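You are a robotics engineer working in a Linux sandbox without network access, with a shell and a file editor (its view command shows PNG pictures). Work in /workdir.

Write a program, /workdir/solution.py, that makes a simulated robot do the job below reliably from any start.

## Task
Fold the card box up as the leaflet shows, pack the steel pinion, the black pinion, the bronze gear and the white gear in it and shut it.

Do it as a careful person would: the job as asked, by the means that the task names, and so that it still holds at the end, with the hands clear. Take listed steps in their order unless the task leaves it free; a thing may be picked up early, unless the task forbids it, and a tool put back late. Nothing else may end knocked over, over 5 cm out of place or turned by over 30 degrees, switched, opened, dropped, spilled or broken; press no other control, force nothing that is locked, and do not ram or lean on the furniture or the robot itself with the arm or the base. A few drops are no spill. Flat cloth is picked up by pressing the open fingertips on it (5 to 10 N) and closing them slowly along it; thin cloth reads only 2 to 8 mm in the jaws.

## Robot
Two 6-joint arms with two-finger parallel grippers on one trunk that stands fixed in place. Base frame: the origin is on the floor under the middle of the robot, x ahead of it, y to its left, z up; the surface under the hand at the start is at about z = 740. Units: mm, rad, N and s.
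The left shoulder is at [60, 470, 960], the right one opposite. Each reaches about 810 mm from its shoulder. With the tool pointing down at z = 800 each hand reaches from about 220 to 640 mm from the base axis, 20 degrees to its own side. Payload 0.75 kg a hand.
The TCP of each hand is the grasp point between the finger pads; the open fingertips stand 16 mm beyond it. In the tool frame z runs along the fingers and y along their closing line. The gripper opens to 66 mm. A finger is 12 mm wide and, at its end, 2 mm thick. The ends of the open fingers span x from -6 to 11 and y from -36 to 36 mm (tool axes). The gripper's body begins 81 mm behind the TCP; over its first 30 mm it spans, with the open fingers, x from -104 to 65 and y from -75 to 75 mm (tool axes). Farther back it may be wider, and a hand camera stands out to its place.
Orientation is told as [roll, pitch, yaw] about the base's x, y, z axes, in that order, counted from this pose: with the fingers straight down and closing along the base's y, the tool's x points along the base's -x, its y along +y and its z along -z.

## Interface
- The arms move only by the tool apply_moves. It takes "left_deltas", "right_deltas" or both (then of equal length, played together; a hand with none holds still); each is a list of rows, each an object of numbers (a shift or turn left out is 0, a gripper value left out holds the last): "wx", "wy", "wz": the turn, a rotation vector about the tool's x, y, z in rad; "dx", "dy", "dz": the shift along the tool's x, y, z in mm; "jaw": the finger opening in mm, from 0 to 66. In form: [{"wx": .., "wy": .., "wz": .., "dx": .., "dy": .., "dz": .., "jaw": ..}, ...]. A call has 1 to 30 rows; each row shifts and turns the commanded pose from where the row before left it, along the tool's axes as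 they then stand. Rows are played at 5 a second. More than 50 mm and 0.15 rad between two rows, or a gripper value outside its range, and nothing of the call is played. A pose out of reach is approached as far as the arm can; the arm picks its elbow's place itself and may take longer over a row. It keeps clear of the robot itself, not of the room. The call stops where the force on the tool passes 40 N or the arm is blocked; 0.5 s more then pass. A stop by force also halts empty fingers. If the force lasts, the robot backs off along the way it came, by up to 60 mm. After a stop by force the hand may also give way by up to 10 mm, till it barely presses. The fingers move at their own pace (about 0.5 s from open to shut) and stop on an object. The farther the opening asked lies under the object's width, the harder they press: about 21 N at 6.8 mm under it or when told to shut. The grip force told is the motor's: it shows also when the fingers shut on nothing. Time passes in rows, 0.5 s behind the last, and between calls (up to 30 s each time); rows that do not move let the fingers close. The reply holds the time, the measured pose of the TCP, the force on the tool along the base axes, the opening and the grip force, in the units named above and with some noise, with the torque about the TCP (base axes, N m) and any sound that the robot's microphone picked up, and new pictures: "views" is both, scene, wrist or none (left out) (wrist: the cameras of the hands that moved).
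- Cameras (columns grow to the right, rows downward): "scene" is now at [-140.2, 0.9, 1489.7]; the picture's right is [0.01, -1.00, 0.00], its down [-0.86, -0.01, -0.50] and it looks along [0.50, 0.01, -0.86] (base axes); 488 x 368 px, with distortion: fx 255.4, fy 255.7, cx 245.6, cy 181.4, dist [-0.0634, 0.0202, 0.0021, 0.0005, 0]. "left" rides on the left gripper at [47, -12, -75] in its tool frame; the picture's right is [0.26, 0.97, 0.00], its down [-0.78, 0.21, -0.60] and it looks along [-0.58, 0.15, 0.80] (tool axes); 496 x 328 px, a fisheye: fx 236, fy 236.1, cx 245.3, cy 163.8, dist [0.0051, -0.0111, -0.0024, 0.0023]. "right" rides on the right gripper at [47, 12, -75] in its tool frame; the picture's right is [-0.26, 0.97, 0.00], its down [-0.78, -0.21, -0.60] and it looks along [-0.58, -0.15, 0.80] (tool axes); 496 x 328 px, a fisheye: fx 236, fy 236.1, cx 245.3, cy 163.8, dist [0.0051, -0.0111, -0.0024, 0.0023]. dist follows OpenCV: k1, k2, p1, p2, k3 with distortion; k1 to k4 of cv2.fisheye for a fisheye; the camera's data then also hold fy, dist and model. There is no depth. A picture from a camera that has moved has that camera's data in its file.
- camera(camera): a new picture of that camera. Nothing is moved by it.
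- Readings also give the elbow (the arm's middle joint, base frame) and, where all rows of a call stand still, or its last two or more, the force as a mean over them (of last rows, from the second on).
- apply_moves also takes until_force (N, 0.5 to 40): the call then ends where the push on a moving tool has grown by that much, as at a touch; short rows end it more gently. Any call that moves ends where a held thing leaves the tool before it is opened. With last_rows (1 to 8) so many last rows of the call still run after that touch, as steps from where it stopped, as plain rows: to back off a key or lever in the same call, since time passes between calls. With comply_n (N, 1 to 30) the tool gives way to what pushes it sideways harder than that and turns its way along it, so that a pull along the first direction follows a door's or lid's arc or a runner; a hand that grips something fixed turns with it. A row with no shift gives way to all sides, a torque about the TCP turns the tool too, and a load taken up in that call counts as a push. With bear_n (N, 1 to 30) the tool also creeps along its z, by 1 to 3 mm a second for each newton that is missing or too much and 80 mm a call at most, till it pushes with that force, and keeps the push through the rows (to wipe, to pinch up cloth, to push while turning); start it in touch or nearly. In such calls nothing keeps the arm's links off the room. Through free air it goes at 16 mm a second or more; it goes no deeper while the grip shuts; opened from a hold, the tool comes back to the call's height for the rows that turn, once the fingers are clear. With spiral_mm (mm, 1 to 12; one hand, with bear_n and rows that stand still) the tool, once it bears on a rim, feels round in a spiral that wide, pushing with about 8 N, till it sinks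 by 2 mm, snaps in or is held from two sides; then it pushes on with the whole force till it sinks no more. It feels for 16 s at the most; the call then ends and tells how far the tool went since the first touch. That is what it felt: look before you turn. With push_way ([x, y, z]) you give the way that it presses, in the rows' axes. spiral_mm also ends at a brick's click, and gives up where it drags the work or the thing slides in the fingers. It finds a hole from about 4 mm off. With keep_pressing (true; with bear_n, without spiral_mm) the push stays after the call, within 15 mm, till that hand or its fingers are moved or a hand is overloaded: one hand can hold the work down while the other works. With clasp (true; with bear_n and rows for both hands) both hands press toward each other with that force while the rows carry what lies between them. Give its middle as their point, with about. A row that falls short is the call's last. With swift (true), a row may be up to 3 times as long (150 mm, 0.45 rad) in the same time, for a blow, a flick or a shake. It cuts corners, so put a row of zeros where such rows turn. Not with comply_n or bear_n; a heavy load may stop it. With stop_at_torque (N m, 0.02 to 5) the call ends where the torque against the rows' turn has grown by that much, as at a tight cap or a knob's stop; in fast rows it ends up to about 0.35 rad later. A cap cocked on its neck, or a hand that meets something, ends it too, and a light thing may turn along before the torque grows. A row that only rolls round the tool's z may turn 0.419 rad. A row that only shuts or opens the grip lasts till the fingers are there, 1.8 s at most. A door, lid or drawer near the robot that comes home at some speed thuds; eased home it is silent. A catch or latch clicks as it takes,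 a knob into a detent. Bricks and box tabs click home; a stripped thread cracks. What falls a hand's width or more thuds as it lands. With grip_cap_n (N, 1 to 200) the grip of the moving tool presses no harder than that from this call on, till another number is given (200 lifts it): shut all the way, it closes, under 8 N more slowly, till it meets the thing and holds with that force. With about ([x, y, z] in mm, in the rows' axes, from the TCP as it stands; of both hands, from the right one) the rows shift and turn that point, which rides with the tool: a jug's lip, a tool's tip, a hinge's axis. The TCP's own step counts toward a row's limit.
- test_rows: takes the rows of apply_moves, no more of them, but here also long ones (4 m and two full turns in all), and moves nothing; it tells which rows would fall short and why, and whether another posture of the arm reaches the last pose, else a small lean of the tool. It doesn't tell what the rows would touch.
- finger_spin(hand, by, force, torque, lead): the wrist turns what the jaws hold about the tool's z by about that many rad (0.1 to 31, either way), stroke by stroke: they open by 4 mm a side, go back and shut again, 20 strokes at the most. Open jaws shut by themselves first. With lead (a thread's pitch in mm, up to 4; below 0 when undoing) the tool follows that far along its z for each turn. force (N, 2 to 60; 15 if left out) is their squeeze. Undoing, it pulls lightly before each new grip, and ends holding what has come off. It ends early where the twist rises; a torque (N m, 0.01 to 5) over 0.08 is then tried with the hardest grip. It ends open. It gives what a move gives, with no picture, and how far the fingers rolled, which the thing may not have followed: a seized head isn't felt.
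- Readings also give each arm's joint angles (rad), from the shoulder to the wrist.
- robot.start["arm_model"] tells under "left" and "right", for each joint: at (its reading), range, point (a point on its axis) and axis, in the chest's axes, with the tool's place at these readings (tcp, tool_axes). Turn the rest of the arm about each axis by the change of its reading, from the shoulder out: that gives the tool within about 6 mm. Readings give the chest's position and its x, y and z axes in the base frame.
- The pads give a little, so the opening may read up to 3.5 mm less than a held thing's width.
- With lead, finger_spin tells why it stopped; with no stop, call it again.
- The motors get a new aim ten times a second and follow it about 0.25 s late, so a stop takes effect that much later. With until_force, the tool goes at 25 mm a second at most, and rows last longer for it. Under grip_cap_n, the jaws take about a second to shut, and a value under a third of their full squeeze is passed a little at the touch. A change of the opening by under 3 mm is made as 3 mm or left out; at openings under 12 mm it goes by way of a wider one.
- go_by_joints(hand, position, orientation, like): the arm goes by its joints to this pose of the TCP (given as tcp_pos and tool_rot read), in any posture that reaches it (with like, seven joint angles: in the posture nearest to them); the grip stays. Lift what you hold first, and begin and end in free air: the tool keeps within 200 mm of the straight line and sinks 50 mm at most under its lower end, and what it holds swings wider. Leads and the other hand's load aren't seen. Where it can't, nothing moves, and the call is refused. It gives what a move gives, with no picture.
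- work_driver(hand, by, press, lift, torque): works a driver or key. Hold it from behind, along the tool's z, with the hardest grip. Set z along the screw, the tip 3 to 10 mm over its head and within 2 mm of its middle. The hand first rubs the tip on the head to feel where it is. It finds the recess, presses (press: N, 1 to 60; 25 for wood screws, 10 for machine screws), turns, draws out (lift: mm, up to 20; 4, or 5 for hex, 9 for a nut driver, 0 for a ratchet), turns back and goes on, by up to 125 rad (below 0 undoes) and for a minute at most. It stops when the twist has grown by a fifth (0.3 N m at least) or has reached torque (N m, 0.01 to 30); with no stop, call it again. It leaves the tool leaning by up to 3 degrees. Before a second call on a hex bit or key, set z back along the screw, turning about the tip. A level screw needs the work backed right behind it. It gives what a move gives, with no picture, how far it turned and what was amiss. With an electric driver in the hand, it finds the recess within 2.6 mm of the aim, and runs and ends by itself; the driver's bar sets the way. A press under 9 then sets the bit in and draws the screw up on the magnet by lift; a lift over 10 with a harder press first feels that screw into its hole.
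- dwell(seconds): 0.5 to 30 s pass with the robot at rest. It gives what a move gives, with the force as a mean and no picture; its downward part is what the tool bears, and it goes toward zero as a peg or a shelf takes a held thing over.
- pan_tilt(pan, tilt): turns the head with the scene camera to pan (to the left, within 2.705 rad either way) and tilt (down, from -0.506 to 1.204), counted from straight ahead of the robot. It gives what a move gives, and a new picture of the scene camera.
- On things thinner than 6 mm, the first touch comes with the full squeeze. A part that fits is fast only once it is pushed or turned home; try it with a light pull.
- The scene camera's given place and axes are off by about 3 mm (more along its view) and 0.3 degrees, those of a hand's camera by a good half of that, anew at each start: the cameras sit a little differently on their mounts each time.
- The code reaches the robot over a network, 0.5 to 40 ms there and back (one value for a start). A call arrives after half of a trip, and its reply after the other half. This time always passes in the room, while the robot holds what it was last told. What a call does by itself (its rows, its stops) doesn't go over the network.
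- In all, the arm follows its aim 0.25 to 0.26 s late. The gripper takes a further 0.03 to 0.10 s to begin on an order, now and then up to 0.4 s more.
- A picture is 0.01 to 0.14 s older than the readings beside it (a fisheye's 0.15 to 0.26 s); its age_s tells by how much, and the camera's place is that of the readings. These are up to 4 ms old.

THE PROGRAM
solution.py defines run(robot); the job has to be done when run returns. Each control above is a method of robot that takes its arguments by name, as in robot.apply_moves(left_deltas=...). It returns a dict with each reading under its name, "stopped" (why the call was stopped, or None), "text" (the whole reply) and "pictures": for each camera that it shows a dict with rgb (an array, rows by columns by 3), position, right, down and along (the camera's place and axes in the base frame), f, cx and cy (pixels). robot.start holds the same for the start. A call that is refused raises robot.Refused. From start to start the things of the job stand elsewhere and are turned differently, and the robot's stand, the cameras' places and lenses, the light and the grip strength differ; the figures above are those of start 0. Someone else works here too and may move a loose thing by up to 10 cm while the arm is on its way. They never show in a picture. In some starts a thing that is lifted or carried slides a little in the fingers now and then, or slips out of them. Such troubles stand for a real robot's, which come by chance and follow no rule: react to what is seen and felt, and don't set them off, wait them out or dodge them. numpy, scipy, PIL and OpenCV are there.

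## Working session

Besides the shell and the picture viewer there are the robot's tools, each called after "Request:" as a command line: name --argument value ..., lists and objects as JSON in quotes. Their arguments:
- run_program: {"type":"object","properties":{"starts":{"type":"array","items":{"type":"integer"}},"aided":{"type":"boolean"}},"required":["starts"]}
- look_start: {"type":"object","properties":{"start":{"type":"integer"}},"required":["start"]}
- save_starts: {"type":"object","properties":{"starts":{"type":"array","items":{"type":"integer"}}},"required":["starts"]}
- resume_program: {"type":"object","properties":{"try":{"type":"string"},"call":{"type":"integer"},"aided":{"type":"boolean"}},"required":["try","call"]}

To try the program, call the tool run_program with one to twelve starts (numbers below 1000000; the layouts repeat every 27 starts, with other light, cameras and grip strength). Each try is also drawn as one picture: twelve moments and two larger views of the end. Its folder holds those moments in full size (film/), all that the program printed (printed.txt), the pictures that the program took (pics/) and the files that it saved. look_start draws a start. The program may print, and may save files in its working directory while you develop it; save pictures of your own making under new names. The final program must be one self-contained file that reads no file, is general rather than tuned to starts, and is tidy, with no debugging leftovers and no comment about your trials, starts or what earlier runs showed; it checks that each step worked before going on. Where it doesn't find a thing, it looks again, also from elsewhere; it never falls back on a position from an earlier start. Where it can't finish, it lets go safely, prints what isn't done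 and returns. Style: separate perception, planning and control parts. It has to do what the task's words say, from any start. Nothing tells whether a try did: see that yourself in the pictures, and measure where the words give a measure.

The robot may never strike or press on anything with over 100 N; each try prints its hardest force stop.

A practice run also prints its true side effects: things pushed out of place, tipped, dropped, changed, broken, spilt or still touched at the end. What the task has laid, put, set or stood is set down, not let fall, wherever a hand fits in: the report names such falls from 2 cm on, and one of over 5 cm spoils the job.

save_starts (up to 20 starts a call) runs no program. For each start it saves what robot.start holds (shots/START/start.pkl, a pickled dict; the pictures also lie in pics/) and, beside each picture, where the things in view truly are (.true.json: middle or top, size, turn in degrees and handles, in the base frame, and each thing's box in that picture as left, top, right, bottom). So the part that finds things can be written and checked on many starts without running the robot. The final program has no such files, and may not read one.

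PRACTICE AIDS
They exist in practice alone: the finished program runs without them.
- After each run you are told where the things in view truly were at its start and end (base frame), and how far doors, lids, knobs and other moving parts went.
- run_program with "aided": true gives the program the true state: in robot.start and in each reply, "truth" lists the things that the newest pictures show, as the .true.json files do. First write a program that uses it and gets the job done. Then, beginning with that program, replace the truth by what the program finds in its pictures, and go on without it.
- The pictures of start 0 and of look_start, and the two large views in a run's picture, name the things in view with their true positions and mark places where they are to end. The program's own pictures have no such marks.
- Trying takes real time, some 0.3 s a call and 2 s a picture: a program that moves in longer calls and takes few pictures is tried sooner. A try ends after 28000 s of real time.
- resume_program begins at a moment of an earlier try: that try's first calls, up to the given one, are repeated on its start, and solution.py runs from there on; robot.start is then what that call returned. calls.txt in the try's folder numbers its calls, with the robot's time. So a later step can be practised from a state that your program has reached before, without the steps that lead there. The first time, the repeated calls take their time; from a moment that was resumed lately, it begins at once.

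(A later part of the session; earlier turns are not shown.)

```bash
cd /workdir && ls && wc -l src/* && cat dev/r1.py dev/r2.py dev/re2.py dev/rebuild.py tmp/mk.py tmp/sl.sh
```

```text
bak
build.py
dev
lg.sh
mont.py
pics
runs
shots
solution.py
src
start0
tmp
tools_up.py
  224 src/a_geometry.py
  350 src/b_perception.py
  237 src/c_control.py
  316 src/d_plan.py
  683 src/e_job.py
 1810 total
# go on from a moment of a final-build try: calibration is rebuilt from its saved pictures
import glob
def saved(f):
    d=json.load(open(f[:-4]+'.json')); d['rgb']=cv2.imread(f)[...,::-1].copy(); return d
def rebuild(job,angles,place):
    rig=job.rig; t=rig.robot.start['t']
    run=[d for d in glob.glob('/workdir/runs/'+FROM) if any(abs(float(l.split()[1])-t)<0.6 and l.split()[3]=='camera' for l in open(d+'/calls.txt') if len(l.split())>3)][0]
    cache='/workdir/dev/cal_%s.pkl'%os.path.basename(run)
    if os.path.exists(cache): mounts,flaws,rig.gains=pickle.load(open(cache,'rb'))
    else:
        given={h:rig.picture(h).given for h in HANDS}; rig.gains={}
        fs=sorted(glob.glob(run+'/pics/*.png'))[3:]; first=[i for i,f in enumerate(fs) if 'left' in f][0]; views=[]
        for f in fs[first-1:first+20]:
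            name=f[:-4].split('_')[-1]; d=saved(f); rig.gains.setdefault(name,red_gain(d['rgb']))
            views.append(View(d,rig.gains[name],name,inverse(name,Camera(d).pose@np.linalg.inv(given[name])) if name in HANDS else None))
        box,agree=fit_box(views[:1],search_box(views[0],Box((350,0,0)),range(-72,73,4)))
        box,mounts,flaws,agree=calibrate(views,box)
        pickle.dump((mounts,flaws,rig.gains),open('cal.pkl','wb'))
    rig.calibrate(mounts,flaws); job.spy.log(run,{h:np.round(f[:6]*1000) for h,f in flaws.items()},{h:f[6:] for h,f in flaws.items()})
    for h,a in rig.arms.items(): a.read(rig.robot.start); a.halt(); rig.anchor(h)
    rig.go({h:[home(h)] for h in HANDS})
    job.box=Box(place,angles)
WALLED={'near side':90,'far side':90,'near front ear':87,'far front ear':86,'near back ear':87,'far back ear':87}
FROM='084_start10[45][46]'; STOP_AT='raising the back wall'; MOST=2
def script(job):
    rebuild(job,WALLED,(378,35,0))
    job.look({"front": 45, "rim": 8, "inner": 8}); job.spy.log(job.spy.angles()); job.fold()
import glob
def saved(f):
    d=json.load(open(f[:-4]+'.json')); d['rgb']=cv2.imread(f)[...,::-1].copy(); return d
WALLED={'near side':90,'far side':90,'near front ear':87,'far front ear':86,'near back ear':87,'far back ear':87}
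def at_roll(job):
    """resumed with the right finger at the start of the roll"""
    rig=job.rig; name,pic=('084_start1054','425') if rig.robot.start['t']>710 else ('084_start1046','409')
    mounts,flaws,rig.gains=pickle.load(open('/workdir/dev/cal_%s.pkl'%name,'rb')); rig.calibrate(mounts,flaws)
    v=View(saved('/workdir/runs/%s/pics/%s_scene.png'%(name,pic)),rig.gains['scene'],'scene'); v.pose=v.pose_for(mounts,flaws)
    job.box=box=find_box([v],Box((378,38,0),WALLED),{"front": 45, "rim": 8, "inner": 8})[0]
    front, bent = box.angles["front"], box.angles["rim"] + box.angles["inner"]
    job.spy.gauge=box.pose@np.linalg.inv(table_frame(*job.spy.place())) if 'card box' in job.spy.truth else np.eye(4)
    job.spy.log('box',box.place*(1,1,57.3),front,bent)
    send=rig._send; rig._send=lambda rows:None
    L,R=rig.arms['left'],rig.arms['right']; L.anchored=R.anchored=True
    L.jaw=0; L.aim=L.aim_for(L.goal,-27*EZ)
    R.goal=R.joints_for(home('right')); R.aim=R.aim_for(R.goal,FREE)
    rig.go({"right": [roll_finger(box, front - 5, 15, radius, 22, 0, back=15) for radius in (90, 22)]}, 200)
    rig._send=send
    job.spy.log('tip',job.tip('right',EY),'err',(apply(R.pose,TIP*EZ)-apply(R.target,TIP*EZ)),'turn',np.degrees(rotvec_of(R.pose[:3,:3]@R.target[:3,:3].T)),'left',job.tip('left'))
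    return front,bent
def tell(job):
    a=job.spy.angles(); w=job.box.folded(a).panel_frames()['inner']; t=apply(np.linalg.inv(w),job.tip('right',EY))
    job.spy.log('    r=%.1f off=%.1f'%(-141.4-t[1],t[2]),[round(a[k]) for k in('front','rim','inner','near side','far side','near front ear','far front ear')])
def press(job):
    rig,box,rotation=job.rig,job.box,attitude(-90,-5,-3)
    rig.go({"right": [at(box, (0, -78, z), rotation, jaw=20) for z in (90, 66)]}, within=2)
    rig.touch({"right": [at(box, (0, -78, 60), rotation)]})
    for force in (12, 18, 24): rig.play({"right": [Step(push=-force * EZ)]}, 40, rest=2)

ROLL=ROLL
def script(job):
    front,bent=at_roll(job); rig=job.rig
    box=job.box
    rig.play({'left':[at(box,job.tip('left'),leaning('left',13))]},50,rest=1)
    way = [roll_finger(box, front + 2, max(23, bent), 22, 22, 0)]
    way += [roll_finger(box, *step) for step in ROLL if step[1] > bent]
    for s in way: s.pose=frame(position=(0,0,0))@s.pose
    rig.picture('scene'); cuts=[]+[len(way)-2]
    for a,b in zip([0]+cuts,cuts):
        rig.play({"right": way[a:b], "left": [Step(push=box.pose[:3, :3] @ (0, -6, -27))]}, 50); tell(job)
    rig.play({"right": way[-2:], "left": [at(box,job.tip('left'),leaning('left',26))]}, 50,rest=1); tell(job)
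    job.draw_in(); press(job); job.spy.log('clicks',rig.clicks); tell(job)
import glob
def saved(f):
    d=json.load(open(f[:-4]+'.json')); d['rgb']=cv2.imread(f)[...,::-1].copy(); return d
WALLED={'near side':90,'far side':90,'near front ear':87,'far front ear':86,'near back ear':87,'far back ear':87}
def at_roll(job):
    """resumed with the right finger at the start of the roll"""
    rig=job.rig; name,pic=('084_start1054','425') if rig.robot.start['t']>710 else ('084_start1046','409')
    mounts,flaws,rig.gains=pickle.load(open('/workdir/dev/cal_%s.pkl'%name,'rb')); rig.calibrate(mounts,flaws)
    v=View(saved('/workdir/runs/%s/pics/%s_scene.png'%(name,pic)),rig.gains['scene'],'scene'); v.pose=v.pose_for(mounts,flaws)
    job.box=box=find_box([v],Box((378,38,0),WALLED),{"front": 45, "rim": 8, "inner": 8})[0]
    front, bent = box.angles["front"], box.angles["rim"] + box.angles["inner"]
    job.spy.gauge=box.pose@np.linalg.inv(table_frame(*job.spy.place())) if 'card box' in job.spy.truth else np.eye(4)
    job.spy.log('box',box.place*(1,1,57.3),front,bent)
    send=rig._send; rig._send=lambda rows:None
    L,R=rig.arms['left'],rig.arms['right']; L.anchored=R.anchored=True
    L.jaw=0; L.aim=L.aim_for(L.goal,-27*EZ)
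    R.goal=R.joints_for(home('right')); R.aim=R.aim_for(R.goal,FREE)
    rig.go({"right": [roll_finger(box, front - 5, 15, radius, 22, 0, back=15) for radius in (90, 22)]}, 200)
    rig._send=send
    job.spy.log('tip',job.tip('right',EY),'err',(apply(R.pose,TIP*EZ)-apply(R.target,TIP*EZ)),'turn',np.degrees(rotvec_of(R.pose[:3,:3]@R.target[:3,:3].T)),'left',job.tip('left'))
    return front,bent
def tell(job):
    a=job.spy.angles(); w=job.box.folded(a).panel_frames()['inner']; t=apply(np.linalg.inv(w),job.tip('right',EY))
    job.spy.log('    r=%.1f off=%.1f'%(-141.4-t[1],t[2]),[round(a[k]) for k in('front','rim','inner','near side','far side','near front ear','far front ear')])
def press(job):
    rig,box,rotation=job.rig,job.box,attitude(-90,-5,-3)
    rig.go({"right": [at(box, (0, -78, z), rotation, jaw=20) for z in (90, 66)]}, within=2)
    rig.touch({"right": [at(box, (0, -78, 60), rotation)]})
    for force in (12, 18, 24): rig.play({"right": [Step(push=-force * EZ)]}, 40, rest=2)
# go on from a moment of a final-build try: calibration is rebuilt from its saved pictures
import glob
def saved(f):
    d=json.load(open(f[:-4]+'.json')); d['rgb']=cv2.imread(f)[...,::-1].copy(); return d
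def rebuild(job,angles,place):
    rig=job.rig; t=rig.robot.start['t']
    run=[d for d in glob.glob('/workdir/runs/'+FROM) if any(abs(float(l.split()[1])-t)<0.6 and l.split()[3]=='camera' for l in open(d+'/calls.txt') if len(l.split())>3)][0]
    cache='/workdir/dev/cal_%s.pkl'%os.path.basename(run)
    if os.path.exists(cache): mounts,flaws,rig.gains=pickle.load(open(cache,'rb'))
    else:
        given={h:rig.picture(h).given for h in HANDS}; rig.gains={}
        fs=sorted(glob.glob(run+'/pics/*.png'))[3:]; first=[i for i,f in enumerate(fs) if 'left' in f][0]; views=[]
        for f in fs[first-1:first+20]:
            name=f[:-4].split('_')[-1]; d=saved(f); rig.gains.setdefault(name,red_gain(d['rgb']))
            views.append(View(d,rig.gains[name],name,inverse(name,Camera(d).pose@np.linalg.inv(given[name])) if name in HANDS else None))
        box,agree=fit_box(views[:1],search_box(views[0],Box((350,0,0)),range(-72,73,4)))
        box,mounts,flaws,agree=calibrate(views,box)
        pickle.dump((mounts,flaws,rig.gains),open('cal.pkl','wb'))
    rig.calibrate(mounts,flaws); job.spy.log(run,{h:np.round(f[:6]*1000) for h,f in flaws.items()},{h:f[6:] for h,f in flaws.items()})
    for h,a in rig.arms.items(): a.read(rig.robot.start); a.halt(); rig.anchor(h)
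    rig.go({h:[home(h)] for h in HANDS})
    job.box=Box(place,angles)
WALLED={'near side':90,'far side':90,'near front ear':87,'far front ear':86,'near back ear':87,'far back ear':87}
import sys,os
roll,dy,dz,mode=sys.argv[1:5]
s=open('/workdir/dev/re2.py').read()+'''
ROLL=%s
def script(job):
    front,bent=at_roll(job); rig=job.rig
    box=job.box
    rig.play({'left':[at(box,job.tip('left'),leaning('left',13))]},50,rest=1)
    way = [roll_finger(box, front + 2, max(23, bent), 22, 22, 0)]
    way += [roll_finger(box, *step) for step in ROLL if step[1] > bent]
    for s in way: s.pose=frame(position=(0,%s,%s))@s.pose
    rig.picture('scene'); cuts=%s+[len(way)-2]
    for a,b in zip([0]+cuts,cuts):
        rig.play({"right": way[a:b], "left": [Step(push=box.pose[:3, :3] @ (0, -6, -27))]}, 50); tell(job)
    rig.play({"right": way[-2:], "left": [at(box,job.tip('left'),leaning('left',26))]}, 50,rest=1); tell(job)
    job.draw_in(); press(job); job.spy.log('clicks',rig.clicks); tell(job)
'''%(roll,dy,dz,mode)
open('/workdir/dev/r2.py','w').write(s); os.system('cd /workdir; ./build.py dev/r2.py')
#!/bin/bash
# short log of the newest run
f=$(ls -d /workdir/runs/* | tail -1)/log.txt
sed -E 's/<[a-z_]+:[0-9]+//; s/ L\([^)]*\) e\([^)]*\) F\([^)]*\) j[0-9]+//; s/ (st|bl|br|wh)\([^)]*\)//g; s/ (Bk|Lid|Fl|fW|nW|fB|nB)=-?[0-9]+//g' $f | grep -v -E "^#[0-9]+ +R|pic (scene|right)\s*$|^end|let_go|peek" | cut -c1-140
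```

```bash
cd /workdir && cat src/e_job.py
```

```text
# ----------------------------------------------------------------------------
# The job
# ----------------------------------------------------------------------------
class Job:
    """The leaflet's steps. Each begins and ends with the hands at home and is checked by a look."""

    def __init__(self, robot):
        self.rig = Rig(robot)
        self.box = None
        self.scene = None
        self.doing = "finding the box"
        self.unsure = {}
        self.pressed = False
        self.packed = []
        self.tried = []

    def do(self):
        self.survey()
        self.fold()
        self.pack()
        self.close()

    def fold(self):
        for side in SIDES:
            self.attempt(f"folding the {side} side up", lambda: self.fold_side(side),
                         self.over(f"{side} side", 84), 6)
        for end in ENDS:
            self.attempt(f"folding the {end} ears in", lambda: self.fold_ears(end),
                         lambda: not self.open_ears(end))
        self.attempt("raising the front wall", self.raise_front, self.over("front", 28), 6)
        self.attempt("locking the front wall", self.lock_front, self.is_locked, 6)
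        self.attempt("raising the back wall", self.raise_back, self.over("back", 25))
        for side in SIDES:
            self.attempt(f"folding the {side} wing", lambda: self.fold_wing(side),
                         self.over(f"{side} wing", 76))
        self.attempt("folding the flap", self.fold_flap, self.over("flap", 48))

    def pack(self):
        self.attempt("packing the gears", self.pack_one, self.is_packed, 16)

    def close(self):
        self.attempt("shutting the lid", self.shut, self.is_shut)

    def give_up(self):
        try:
            self.let_go()
        except Failure as problem:
            print(f"The hands could not be drawn back ({problem}).")

    def over(self, crease, least):
        return lambda: self.box.angles[crease] > least

    def attempt(self, name, action, done, tries=4):
        """Act and look until the step is done. An action marks the creases that it works on."""
        outer, self.doing = self.doing, name
        for _ in range(tries):
            if done():
                break
            try:
                action()
            except Failure as problem:
                print(f"{name}: {problem}")
            self.let_go()
            self.look(self.unsure)
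            self.unsure = {}
        if not done():
            raise Hopeless("it did not work in several tries")
        self.doing = outer

    # Looking

    def find_blank(self):
        """Look for the flat blank with the head, turning it if need be."""
        for pan, tilt in ((0, 0.95), (0.4, 0.95), (-0.4, 0.95)):
            self.rig.turn_head(pan, tilt)
            scene = self.rig.picture("scene")
            box, agree = fit_box([scene], search_box(scene, Box((350, 0, 0)), range(-72, 73, 4)))
            if agree > 60:
                return scene, box
        raise Hopeless("the blank is not in sight")

    def survey(self):
        """Find the blank and calibrate arms and cameras on it."""
        rig = self.rig
        rig.go({hand: [home(hand)] for hand in HANDS})
        for hand in HANDS:
            rig.anchor(hand)
        for _ in range(3):
            scene, box = self.find_blank()
            views = [scene]
            for hand in HANDS:
                views += [rig.picture(hand, [pose]) for pose in survey_poses(hand, box)]
                rig.go({hand: [home(hand)]}, 300)
            if distance(self.find_blank()[1].pose, box.pose)[0] > 3:
                continue
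            self.box, mounts, flaws, agree = calibrate(views, box)
            if np.median(agree) > 60:
                rig.calibrate(mounts, flaws)
                return self.look()
        raise Hopeless("the pictures of the blank do not agree")

    def inspect(self, point, lean=-22):
        """A picture of a point of the box frame by the nearer hand, from above or, with the
        fingers leaning forward, from the robot's side."""
        target = apply(self.box.pose, point)
        hand = gear_hand(target)
        return self.peek(hand, viewpoint(hand, target, attitude(0, lean), 300))

    def peek(self, hand, pose):
        over_home = home(hand)
        over_home[2, 3] = max(over_home[2, 3], pose[2, 3])
        view = self.rig.picture(hand, [over_home, pose])
        self.rig.go({hand: [over_home, home(hand)]}, 300)
        return view

    def look(self, hoped=None):
        """Update the box; `hoped` gives the angles hoped for at the creases just worked on."""
        hoped, before = hoped or {}, self.box
        for pan in (None, 0.4, -0.4):
            if pan:
                self.rig.turn_head(pan, 0.95)
            self.scene = self.rig.picture("scene")
            box, agree = find_box([self.scene], before, hoped)
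            if agree > 60:
                break
        else:
            raise Hopeless("the box is not to be seen")
        self.box = box
        if any(name.endswith((" side", " ear")) for name in hoped):
            closer = self.inspect((0, 70 * np.sign(box.place[1]), 0))
        elif max(hoped.get("front", 0), hoped.get("lid", 0)) > 80:
            closer = self.inspect((60, -80, 50), 25)
        else:
            return
        closer.single_out(box)
        self.box = find_box([self.scene, closer], Box(box.place, before.angles), hoped)[0]

    def approach(self, paths, speed=250.0):
        """Go near the box and make sure that nobody has moved it meanwhile."""
        self.rig.go(paths, speed)
        if not is_there(self.rig.picture("scene"), self.box):
            raise Failure("the box has been moved")

    def tip(self, hand, finger=None):
        """Where the fingertips' middle, or the tip on the side `finger`, is in the box frame."""
        arm = self.rig.arms[hand]
        pose = np.linalg.inv(self.box.pose) @ arm.pose
        across = 0.0 if finger is None else np.sign(pose[:3, 1] @ finger) * arm.jaw / 2
        return apply(pose, (TIP_X, across, TIP))

    def slid(self, hand):
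        """How far the box has taken a hand along that presses on it."""
        arm = self.rig.arms[hand]
        return (apply(arm.pose, TIP * EZ) - apply(arm.target, TIP * EZ)) @ self.box.pose[:3, :3] * (1, 1, 0)

    # Holding and moving the box

    def hold(self, hand, y, rotation, force):
        """Press the box's floor on the table with shut fingers."""
        rig, box = self.rig, self.box
        self.approach({hand: [at(box, (0, y - 40 * np.sign(rotation[1, 2]), 110), rotation, jaw=0)]})
        rig.go({hand: [at(box, (0, y, 60), rotation), at(box, (0, y, 16), rotation)]})
        rig.touch({hand: [at(box, (0, y, 7), rotation)]})
        rig.play({hand: [Step(push=-force * EZ)]}, 100)

    def let_go(self):
        """Ease off, open the fingers, back out and go home."""
        rig = self.rig
        for hand in sorted(HANDS, key=lambda hand: -rig.arms[hand].push[2]):
            arm = rig.arms[hand]
            if distance(arm.target, home(hand))[0] < 10:
                continue
            grips = arm.opening > arm.jaw + 1
            rig.play({hand: [Step(push=FREE, jaw=min(OPEN, arm.opening + 14) if grips else None)]}, rest=2)
            arm.resync()
            rig.go({hand: way_home(hand, arm.target, self.box.folded(self.unsure))}, 300)
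        for hand in HANDS:
            rig.anchor(hand)

    def bring(self, name):
        """Slide the blank to a work place, with no gear in its way."""
        for _ in range(5):
            self.clear_gears()
            shift, swing = distance(self.box.pose, Box(WORK[name]).pose)
            if shift < 12 and swing < 0.05:
                return
            self.drag(Box(WORK[name], self.box.angles))
            self.let_go()
            self.look()
        raise Failure("the blank does not slide into place")

    def drag(self, end):
        rig, start = self.rig, self.box
        spots = drag_spots(start, end)

        def over(box, hand, height):
            return drag_pose(box, hand, spots[hand], height)

        self.approach({hand: [Step(over(start, hand, 90), 0)] for hand in HANDS})
        rig.go({hand: [over(start, hand, 16)] for hand in HANDS})
        rig.touch({hand: [over(start, hand, 6)] for hand in HANDS}, 7)
        paths = {hand: [] for hand in HANDS}
        for hand, path in paths.items():
            off = rig.arms[hand].target @ np.linalg.inv(over(start, hand, 0))
            for place in np.linspace(start.place, end.place, 7)[1:]:
                way = over(Box(place), hand, 0)[:3, 3] - over(start, hand, 0)[:3, 3]
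                pull = 2.5 * way / max(np.linalg.norm(way), 5)
                path.append(Step(off @ over(Box(place), hand, 0), push=pull - 7 * EZ))
        rig.play(paths, 70, rest=1, together=True)
        rig.play({hand: [Step(push=FREE), rig.arms[hand].moved(30 * EZ)] for hand in HANDS})
        self.box = end

    # Gears

    def pick(self, hand, gear, rotation, floor=0.0, jaw=56):
        """Take a gear by its hub, the fingertips resting on its disc; gives where it was."""
        def over(height):
            return gear_pose(gear, floor + height, rotation)

        rig = self.rig
        view = rig.picture(hand, [*way_home(hand, over(75), self.box)[2::-1], over(75)])
        seen = [other for eager in (False, True) for other in find_gears(view, self.box, eager)
                if np.linalg.norm(other - gear) < 18]
        if not seen:
            raise Failure("the gear is no longer there")
        gear = gear + (seen[0] - gear) * np.interp(lean_of(rotation), (20, 34), (0.6, 0.1))
        rig.go({hand: [Step(over(60), jaw), over(15.5)]}, 120, 2)
        rig.play({hand: [Step(jaw=31)]}, rest=1)
        rig.touch({hand: [over(DISC + 1)]}, 4)
        rig.play({hand: [Step(jaw=0, push=-2 * EZ)]}, rest=3)
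        if not self.holds_gear(hand):
            raise Failure("no gear is in the fingers")
        rig.arms[hand].settle()
        return gear

    def holds_gear(self, hand):
        return 14 < self.rig.arms[hand].opening < 54

    def put(self, hand, rotation, way, floor):
        """Carry the gear through (point, height of its underside) and set it down at the end."""
        rig, spot = self.rig, way[-1][0]
        path = [Step(gear_pose(point, DISC + height, rotation), push=FREE) for point, height in way]
        if way[-1][1] == HIGH:
            self.approach({hand: path[:-2]}, 150)
            path = path[-2:]
        rig.go({hand: path + [gear_pose(spot, DISC + floor + 7, rotation)]}, 150, 2)
        if not self.holds_gear(hand):
            raise Failure("the gear has left the fingers")
        rig.touch({hand: [gear_pose(spot, DISC + floor + 1, rotation)]}, 5)
        rig.play({hand: [Step(jaw=rig.arms[hand].opening + 12, push=FREE)]}, rest=3)
        rig.go({hand: [gear_pose(spot, 85, rotation)]}, 150)

    def carry(self, hand, rotation, way, floor=0.0):
        """Put the gear at the end of its way, or back at the start if the arm is stopped."""
        try:
            self.put(hand, rotation, way, floor)
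        except Failure:
            arm = self.rig.arms[hand]
            if self.holds_gear(hand) and arm.jaw == 0:
                gaps = [np.linalg.norm(vec(*point, TABLE + DISC + height) - arm.pose[:3, 3])
                        for point, height in way]
                self.put(hand, rotation, way[int(np.argmin(gaps))::-1], 0.0)
            raise

    def tries_at(self, point):
        return sum(np.linalg.norm(point - other) < 20 for other in self.tried)

    def park(self, gear):
        self.tried.append(gear)
        hand = gear_hand(gear)
        rotation = picking_attitude(hand, gear)
        spot = parking_spot(hand, gear, rotation, *bare_spots(self.scene, self.box), swept_area(self.box))
        gear = self.pick(hand, gear, rotation)
        self.carry(hand, rotation, [(point, LOW) for point in parking_way(gear, spot)])

    def clear_gears(self):
        """Set aside the gears that lie in the card's way."""
        def in_the_way():
            area, gears = swept_area(self.box), find_gears(self.scene, self.box)
            if len(gears) < GEAR_COUNT:
                gears = find_gears(self.scene, self.box, eager=True)[:GEAR_COUNT]
            return sorted((gear for gear in gears if self.tries_at(gear) < 3
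                           and (area.query(gear)[0] < 44 or abs(gear[1]) < 300)),
                          key=lambda gear: -abs(gear[1]))

        self.attempt("setting the gears aside", lambda: self.park(in_the_way()[0]),
                     lambda: not in_the_way(), 12)

    def in_box_frame(self, gear):
        return apply(np.linalg.inv(self.box.pose), (*gear, TABLE))[:2]

    def on_table(self, spot):
        return apply(self.box.pose, (*spot, 0))[:2]

    def in_tray(self, gear):
        return np.abs(self.in_box_frame(gear)).max() < 80

    def take_stock(self, gears):
        """Note where the gears in the tray lie, unless some that were put there are out of sight.
        Gives those outside it, the least tried first."""
        inside = [self.in_box_frame(gear) for gear in gears if self.in_tray(gear)]
        if len(inside) >= len(self.packed) or len(gears) >= GEAR_COUNT:
            self.packed = inside
        return self.outside(gears)

    def outside(self, gears):
        return sorted((gear for gear in gears if not self.in_tray(gear)),
                      key=lambda gear: (self.tries_at(gear), abs(gear[1])))

    def is_packed(self):
        """All gears are in the tray, and anything else that looks like one has been tried."""
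        others = self.take_stock(find_gears(self.scene, self.box))
        return len(self.packed) >= GEAR_COUNT and all(self.tries_at(other) > 1 for other in others)

    def next_gear(self):
        """A gear outside the tray. If the head sees none worth a try, the hands look too."""
        gears = find_gears(self.scene, self.box)
        loose = self.take_stock(gears)
        if not loose or self.tries_at(loose[0]) > 1:
            for hand in HANDS:
                seen = find_gears(self.peek(hand, search_pose(self.box, hand)), self.box)
                gears += [gear for gear in seen if np.linalg.norm(self.in_box_frame(gear)) < 400
                          and all(np.linalg.norm(gear - other) > 30 for other in gears)]
            loose = self.outside(self.take_stock(gears) + find_gears(self.scene, self.box, eager=True))
        if not loose:
            raise Failure("no gear is in sight outside the box")
        return loose[0]

    def pack_one(self):
        self.fetch("packing", 14)
        gear = self.next_gear()
        for index, spot in enumerate(self.packed):
            if is_astray(spot) and self.tries_at(self.on_table(spot)) < 2:
                return self.reseat(index)
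        hand = gear_hand(gear)
        rotation = gear_attitude(hand, self.box.place[:2], PACK_LEAN)
        if not reaches(hand, gear, rotation, 0):
            return self.park(gear)
< truncated lines 341-390 >
...  if np.hypot(reach @ out, reach[2]) < width - 15:
                raise Failure("the finger slipped off the edge")
            if reach[2] > width * np.sin(np.radians(upto)):
                break
        rig.wait(6)
        top = self.tip("right", out)
        hinge = top - np.sqrt(width ** 2 - reach[2] ** 2) * out - reach[2] * EZ
        clear = hinge + (width + 6) * out + reach[2] * EZ
        rig.play({"right": [finger(top, FREE), finger(clear)], "left": [Step(push=-22 * EZ)]}, 60)
        holder.settle()
        return hinge

    def fold_side(self, side):
        """Pry a side wall up and sweep it far past upright, as the crease springs back."""
        self.bring(side)
        rig, box, out = self.rig, self.box, SIDES[side] * EX
        rotation, lean = PRYING[side]
        self.unsure = {f"{side} side": 90, f"{side} front ear": -25, f"{side} back ear": -25}

        def finger(angle, radius, push=FREE, jaw=OPEN):
            return at(box, hinge + radius * swung(out, angle)[0], rotation, out, jaw, push)

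        def pressing(angle, lift, thrust):
            along, way = swung(out, angle)
            return lift * way - thrust * along

        rig.go({"right": [at(box, 60 * out + (0, -130, 100), rotation)]})
        self.hold("left", 16, leaning("left", lean), 7)
        hinge, start = 81.5 * out - 12 * EY, box.angles[f"{side} side"]
        if start < 7:
            hinge = self.pry(hinge, out, 53.5, rotation, 18)
        hinge = hinge - 18 * EY
        brace = [Step(push=6 * box.pose[:3, :3] @ out - 25 * EZ)]
        if start < 45:
            self.set_down(hinge + 56.5 * out, out, rotation, 5)
            scoop = [finger(a, 52, pressing(a, min(a / 4, 5), 12))
                     for a in (0, 1, 2, 3, 5, 8, 12, 16, 20, 25, 30)]
            rig.play({"right": scoop, "left": brace}, 40, rest=1)
        else:
            rig.go({"right": [finger(60, 110), finger(start - 25, 48)], "left": brace}, 150)
        sweep = [finger(a - 2, np.interp(a, (30, 80), (52, 42)),
                        pressing(a, np.interp(a, (130, 148), (5, 10)), np.interp(a, (30, 70), (12, 0))),
                        np.interp(a, (50, 90), (OPEN, 26)))
                 for a in (*range(40, 141, 10), 148) if a > start - 20]
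        rig.play({"right": sweep}, 70, rest=1)
        for force in range(11, 26, 2):
            reach = self.tip("right", out) - hinge - self.slid("left")
            if np.degrees(np.arctan2(reach[2], reach @ out)) > SWEPT[side]:
                break
            rig.play({"right": [finger(152, 42, pressing(152, force, 0), 26)]}, 70)
        rig.arms["right"].settle()
        rig.wait(8, right=box.pose[:3, :3] @ pressing(152, 9, 0))
        back = [finger(a, 44, FREE, np.interp(a, (80, 125), (50, 26))) for a in (135, 120, 105, 90, 78)]
        rig.play({"right": back + [finger(82, 87, jaw=50)]})

    def open_ears(self, end):
        return [side for side in SIDES if self.box.angles[f"{side} {end} ear"] < 72]

    def twist(self, hand, grip, start, most, rest, seconds=6):
        """With the open fingers astride a panel, grip it, bend it from `start` to `most`, let
        the crease set, ease it back to where it will rest and open the fingers."""
        rig = self.rig
        rig.play({hand: [Step(jaw=0)]}, rest=3)
        if rig.arms[hand].opening < 1:
            raise Failure("no card is in the fingers")
        try:
            rig.play({hand: [grip(a, 0, 4) for a in np.linspace(start, most, 15)[1:]]}, rest=1)
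            rig.wait(seconds)
            for angle in np.linspace(most, rest, 5)[1:]:
                rig.play({hand: [grip(angle, 0, 0)]}, 200)
        finally:
            rig.play({hand: [grip(rest, 26, 0)]}, rest=1)

    def fold_ears(self, end):
        self.bring(end)
        rig, box, away = self.rig, self.box, ENDS[end]
        hand, holder = HANDS[::away]
        self.hold(holder, -38 * away, leaning(holder, 26), 26)
        for side in self.open_ears(end):
            def grip(angle, jaw, force=0.0, high=30):
                return ear_grip(box, side, end, angle, jaw, high, force)

            ear = f"{side} {end} ear"
            start, self.unsure[ear] = box.angles[ear], 50
            rig.go({hand: [at(box, (30 * SIDES[side], 140 * away, 100), attitude(0))]})
            rig.go({hand: [grip(start, 58, high=90), grip(start, 58, high=62)]}, 200, 3)
            rig.play({hand: [grip(start, 58), grip(max(start, 10), 20)]}, 100)
            self.twist(hand, grip, max(start, 10), 146, 88)
            self.unsure[ear] = 87
            rig.play({hand: [grip(88, 26, high=90)]})

    # Leaflet steps 4 and 5: front wall and inner wall

    def raise_front(self):
        self.bring("back")
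        rig, box, out = self.rig, self.box, -EY
        self.unsure = {"front": 45, "rim": 8, "inner": 8}

        def finger(angle, radius, lean, jaw=40):
            return at(box, hinge + radius * swung(out, angle)[0], attitude(0, -10, lean), out, jaw, FREE)

        self.hold("left", 20, leaning("left", 26), 7)
        hinge, rotation = 81.5 * out, attitude(15, -13, 10)
        if sum(box.angles[name] for name in self.unsure) < 12:
            hinge = self.pry(138 * out, out, 55, rotation, 36) - 56.5 * out
        self.set_down(hinge + 127 * out, out, rotation, 5)
        rig.play({"right": [finger(3, 128, 12, OPEN), finger(1.5, 126, 35)]}, 120)
        scoop = [finger(a, radius, 35) for a, radius in ((1, 106), (5, 98), (14, 92), (25, 88))]
        rig.play({"right": scoop}, 40, rest=1)
        sweep = [finger(a, 86, np.interp(a, (40, 100), (35, 24))) for a in range(35, 106, 10)]
        rig.play({"right": sweep}, 80, rest=1)
        rig.wait(5)
        rig.play({"right": [finger(a, 86, 24) for a in (90, 75, 60)] + [finger(68, 135, 20)]}, 120)

    def roll_front(self):
        """Roll the inner wall over the ears with one finger."""
        rig, box = self.rig, self.box
        front, bent = box.angles["front"], box.angles["rim"] + box.angles["inner"]
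        if bent < 60:
            rig.go({"right": [roll_finger(box, front - 5, 15, radius, 22, 0, back=15)
                              for radius in (90, 22)]}, 200)
            way = [roll_finger(box, front + 2, max(23, bent), 22, 22, 0)]
        else:
            rig.go({"right": [mid_finger(box, -175, z, 45, -EY) for z in (90, 22)]}, 200)
            way = [mid_finger(box, -120, 22, 45, -EY), mid_finger(box, -84, 30, 45, -EY)]
            way += [over_rim(box, bend) for bend in np.linspace(min(bent, 120), 130, 5)]
            bent = 130
        way += [roll_finger(box, *step) for step in ROLL if step[1] > bent]
        rig.play({"right": way, "left": [Step(push=box.pose[:3, :3] @ (0, -6, -27))]}, 50, rest=1)

    def draw_in(self):
        """Draw the inner wall against the ears, so that its tabs come over their slots."""
        rig, box = self.rig, self.box
        pull = [mid_finger(box, y, 10, lean, push=(0, -force, lift)) for y, lean, force, lift in PULL]
        brace = [Step(push=box.pose[:3, :3] @ (0, 0.6 * force, -27)) for _, _, force, _ in PULL]
        rig.play({"right": pull, "left": brace}, 40, together=True)
        rig.play({"right": out_of_tray(box)}, 120)

    def lock_front(self):
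        """Roll the wall over, draw it in and at once press on its top, so that the tabs click home."""
        rig, box, rotation = self.rig, self.box, attitude(-90, -5, -3)
        self.unsure, self.pressed = {"front": 90, "rim": 90, "inner": 90}, False
        self.hold("left", 20, leaning("left", 26), 27)
        if box.angles["front"] < 80:
            self.roll_front()
        else:
            rig.go({"right": out_of_tray(box)[::-1]}, 200, 2)
        self.draw_in()
        rig.go({"right": [at(box, (0, -78, z), rotation, jaw=20) for z in (90, 66)]}, within=2)
        rig.touch({"right": [at(box, (0, -78, 60), rotation)]})
        for force in (12, 18, 24):
            rig.play({"right": [Step(push=-force * EZ)]}, 40, rest=2)
        self.pressed = True

    def is_locked(self):
        """Friction alone can keep the wall standing for a while, so both tabs must have been heard."""
        return self.box.angles["front"] > 80 and self.pressed and self.rig.clicks >= 2

    # Leaflet steps 6 and 7: back wall, wings and flap

    def slide_tray(self, name):
        """Grip the locked front wall and slide the tray to a work place; gives the hand's pose
        in the box frame."""
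        rig, box, rotation = self.rig, self.box, attitude(0, -5)
        self.approach({"right": [at(box, (0, -78, 100), rotation, jaw=40)]})
        rig.go({"right": [at(box, (0, -78, 30), rotation)]}, within=2)
        rig.play({"right": [Step(jaw=0)]}, rest=3)
        if rig.arms["right"].opening < 3:
            raise Failure("the front wall is not in the fingers")
        grip = np.linalg.inv(box.pose) @ rig.arms["right"].target
        self.box = Box(WORK[name], box.angles)
        rig.play({"right": [self.box.pose @ grip]}, 60)
        return grip

    def fetch(self, name, slack=30):
        """Slide the open tray to a work place, unless it is within so many mm of it."""
        shift, swing = distance(self.box.pose, Box(WORK[name]).pose)
        if max(shift, 215 * swing) > slack and self.box.angles["back"] + self.box.angles["lid"] < 110:
            self.slide_tray(name)
            self.let_go()
            self.look()

    def raise_back(self):
        """Tip the tray by its front wall so that the lid leaves the table, and lift the lid."""
        grip = self.slide_tray("lid")
        rig, box = self.rig, self.box
        self.unsure = {"back": 40, "lid": 8, "flap": 0}

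        def tipped(angle):
            edge, swing = vec(0, -83, 0), turn(EX * np.radians(angle))
            return box.pose @ frame(swing, edge - swing @ edge) @ grip

        def under(y, z):
            return at(box, (0, y, z), attitude(0, -10, -35), EY, OPEN)

        rig.go({"left": [under(350, 90), under(350, 10)]}, within=2)
        rig.play({"right": [tipped(5), tipped(10)]}, 50, rest=2)
        rig.play({"left": [under(305, 10)]}, 80, rest=1)
        rig.play({"right": [tipped(5), Step(tipped(0), push=-15 * EZ)]}, 50, rest=1)
        way = [lid_carry(box, back, min(0.7 * back, 18)) for back in (6, 10, 15, 22, *range(30, 91, 10))]
        rig.play({"left": way + [lid_carry(box, 90, 22)]}, 120, rest=1)
        rig.wait(6)
        way = [lid_carry(box, back, lid) for back, lid in ((80, 18), (65, 12), (52, 8))]
        rig.play({"left": way}, 120, rest=1)
        rig.go({"left": [rig.arms["left"].moved(70 * EZ)]})

    def fold_wing(self, side):
        self.fetch("lid")
        rig, box = self.rig, self.box
        self.unsure = {f"{side} wing": 89, "flap": -15,
                       "back": box.angles["back"], "lid": box.angles["lid"]}
        start = box.angles[f"{side} wing"]
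        self.hold("right", 10, leaning("right", 26), 28)
        rig.go({"left": [wing_grip(box, side, start, 50, 215), wing_grip(box, side, start, 50)]}, 200, 3)
        self.twist("left", lambda angle, jaw, _: wing_grip(box, side, angle, jaw), start, 154, 90, 12)
        rig.play({"left": [wing_grip(box, side, 90, 26, 215)]})

    def fold_flap(self):
        self.fetch("lid")
        rig, box = self.rig, self.box
        self.unsure = {"flap": 61, "back": box.angles["back"], "lid": box.angles["lid"]}
        start = box.angles["flap"]
        self.hold("right", 10, leaning("right", 26), 28)
        rig.go({"left": [flap_grip(box, start + 15, 50, 85), flap_grip(box, start, 50)]}, 200, 3)
        self.twist("left", lambda angle, jaw, _: flap_grip(box, angle, jaw), start, 110, 64)
        rig.play({"left": [flap_grip(box, 64, 30, 85), at(box, (0, 300, 240), attitude(0, -5, -30))]})

    # Leaflet step 8: the lid

    def is_shut(self):
        angles = self.box.angles
        tucked = min(angles[name] for name in ("flap", "near wing", "far wing")) > 65
        return tucked and angles["back"] > 82 and angles["back"] + angles["lid"] > 175

    def lower_lid(self):
        """Set the back wall upright, against the right hand as a stop, and only then bend the
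        lid down, or its wings would jam on the ears. The left hand keeps it there."""
        rig, box = self.rig, self.box
        back, lid = box.angles["back"], box.angles["lid"]

        def stop(y, z):
            return at(box, (0, y, z), attitude(0, -5, 45), EY, 0, FREE)

        if lid < 18:
            near = [behind_lid(box, back, lid, 200, 35), behind_lid(box, back, lid, 135, 20)]
            rise = [behind_lid(box, *way) for way in np.linspace((back, lid, 135), (88, lid + 12, 44), 8)]
        else:
            near = [behind_wall(box, back, 80), behind_wall(box, back, 25)]
            rise = [behind_wall(box, angle) for angle in np.linspace(back, 88, 5)]
            rise.append(over_hinge(box, min(lid, 55) - 4))
        self.approach({"right": [stop(-115, 80)], "left": near[:1]}, 200)
        rig.go({"right": [stop(-95, 42), stop(-83, 42)], "left": near[1:]}, 200, 2)
        rig.play({"left": rise}, 70, rest=1)
        for angle in np.linspace(np.clip(lid + 6, 40, 55), 59, 4):
            rig.play({"left": [over_hinge(box, angle)], "right": [Step(push=7 * EY)]}, 40, rest=1)
            if distance(rig.arms["left"].pose, rig.arms["left"].target)[0] > 11:
                raise Failure("a wing has caught on a side wall")
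        rig.play({"left": [Step(push=FREE)], "right": [Step(push=FREE), stop(-125, 70)]}, 100)

    def tuck_flap(self):
        """Bend the flap well under the lid and lower it past the inner wall's edge."""
        rig, box = self.rig, self.box
        flap = min(box.angles["flap"], 75)
        rig.go({"right": [at(box, (0, -120, 170), attitude(0, -5, 10)), over_flap(box, 63, flap, 25),
                          over_flap(box, 63, flap, 6)]}, 200, 3)
        rig.play({"right": [over_flap(box, 64, max(flap, 65))]}, 40, rest=1)
        for stage in (((64, 80), (64, 95), (64, 108), (64, 118)), ((72, 118), (78, 114))):
            rig.play({"right": [over_flap(box, *angles, push=6 * EY) for angles in stage]}, 40, rest=2)
        rig.play({"right": [on_lid(box, 78, 20, 44), on_lid(box, 82)]}, 40)

    def shut(self):
        self.fetch("packing")
        rig, angles = self.rig, self.box.angles
        self.unsure = {"back": 89, "lid": 91, "flap": 87, "near wing": 88, "far wing": 88}
        ajar = angles["back"] + angles["lid"] > 167
        if ajar:
            self.approach({"right": [on_lid(self.box, 68)]})
        else:
            self.lower_lid()
            self.tuck_flap()
        rig.play({"right": [on_lid(self.box, 90.5 if ajar else 90)]}, 40, rest=2)
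        rig.wait(6)
        if not ajar:
            rig.go({"left": [rig.arms["left"].moved((0, 60, 50))]})


def run(robot):
    job = Job(robot)
    try:
        job.do()
        print("The box is folded, packed and shut.")
    except (Failure, Hopeless, robot.Refused) as problem:
        print(f"Not done: {job.doing} and all that follows it ({problem}).")
        job.give_up()
```

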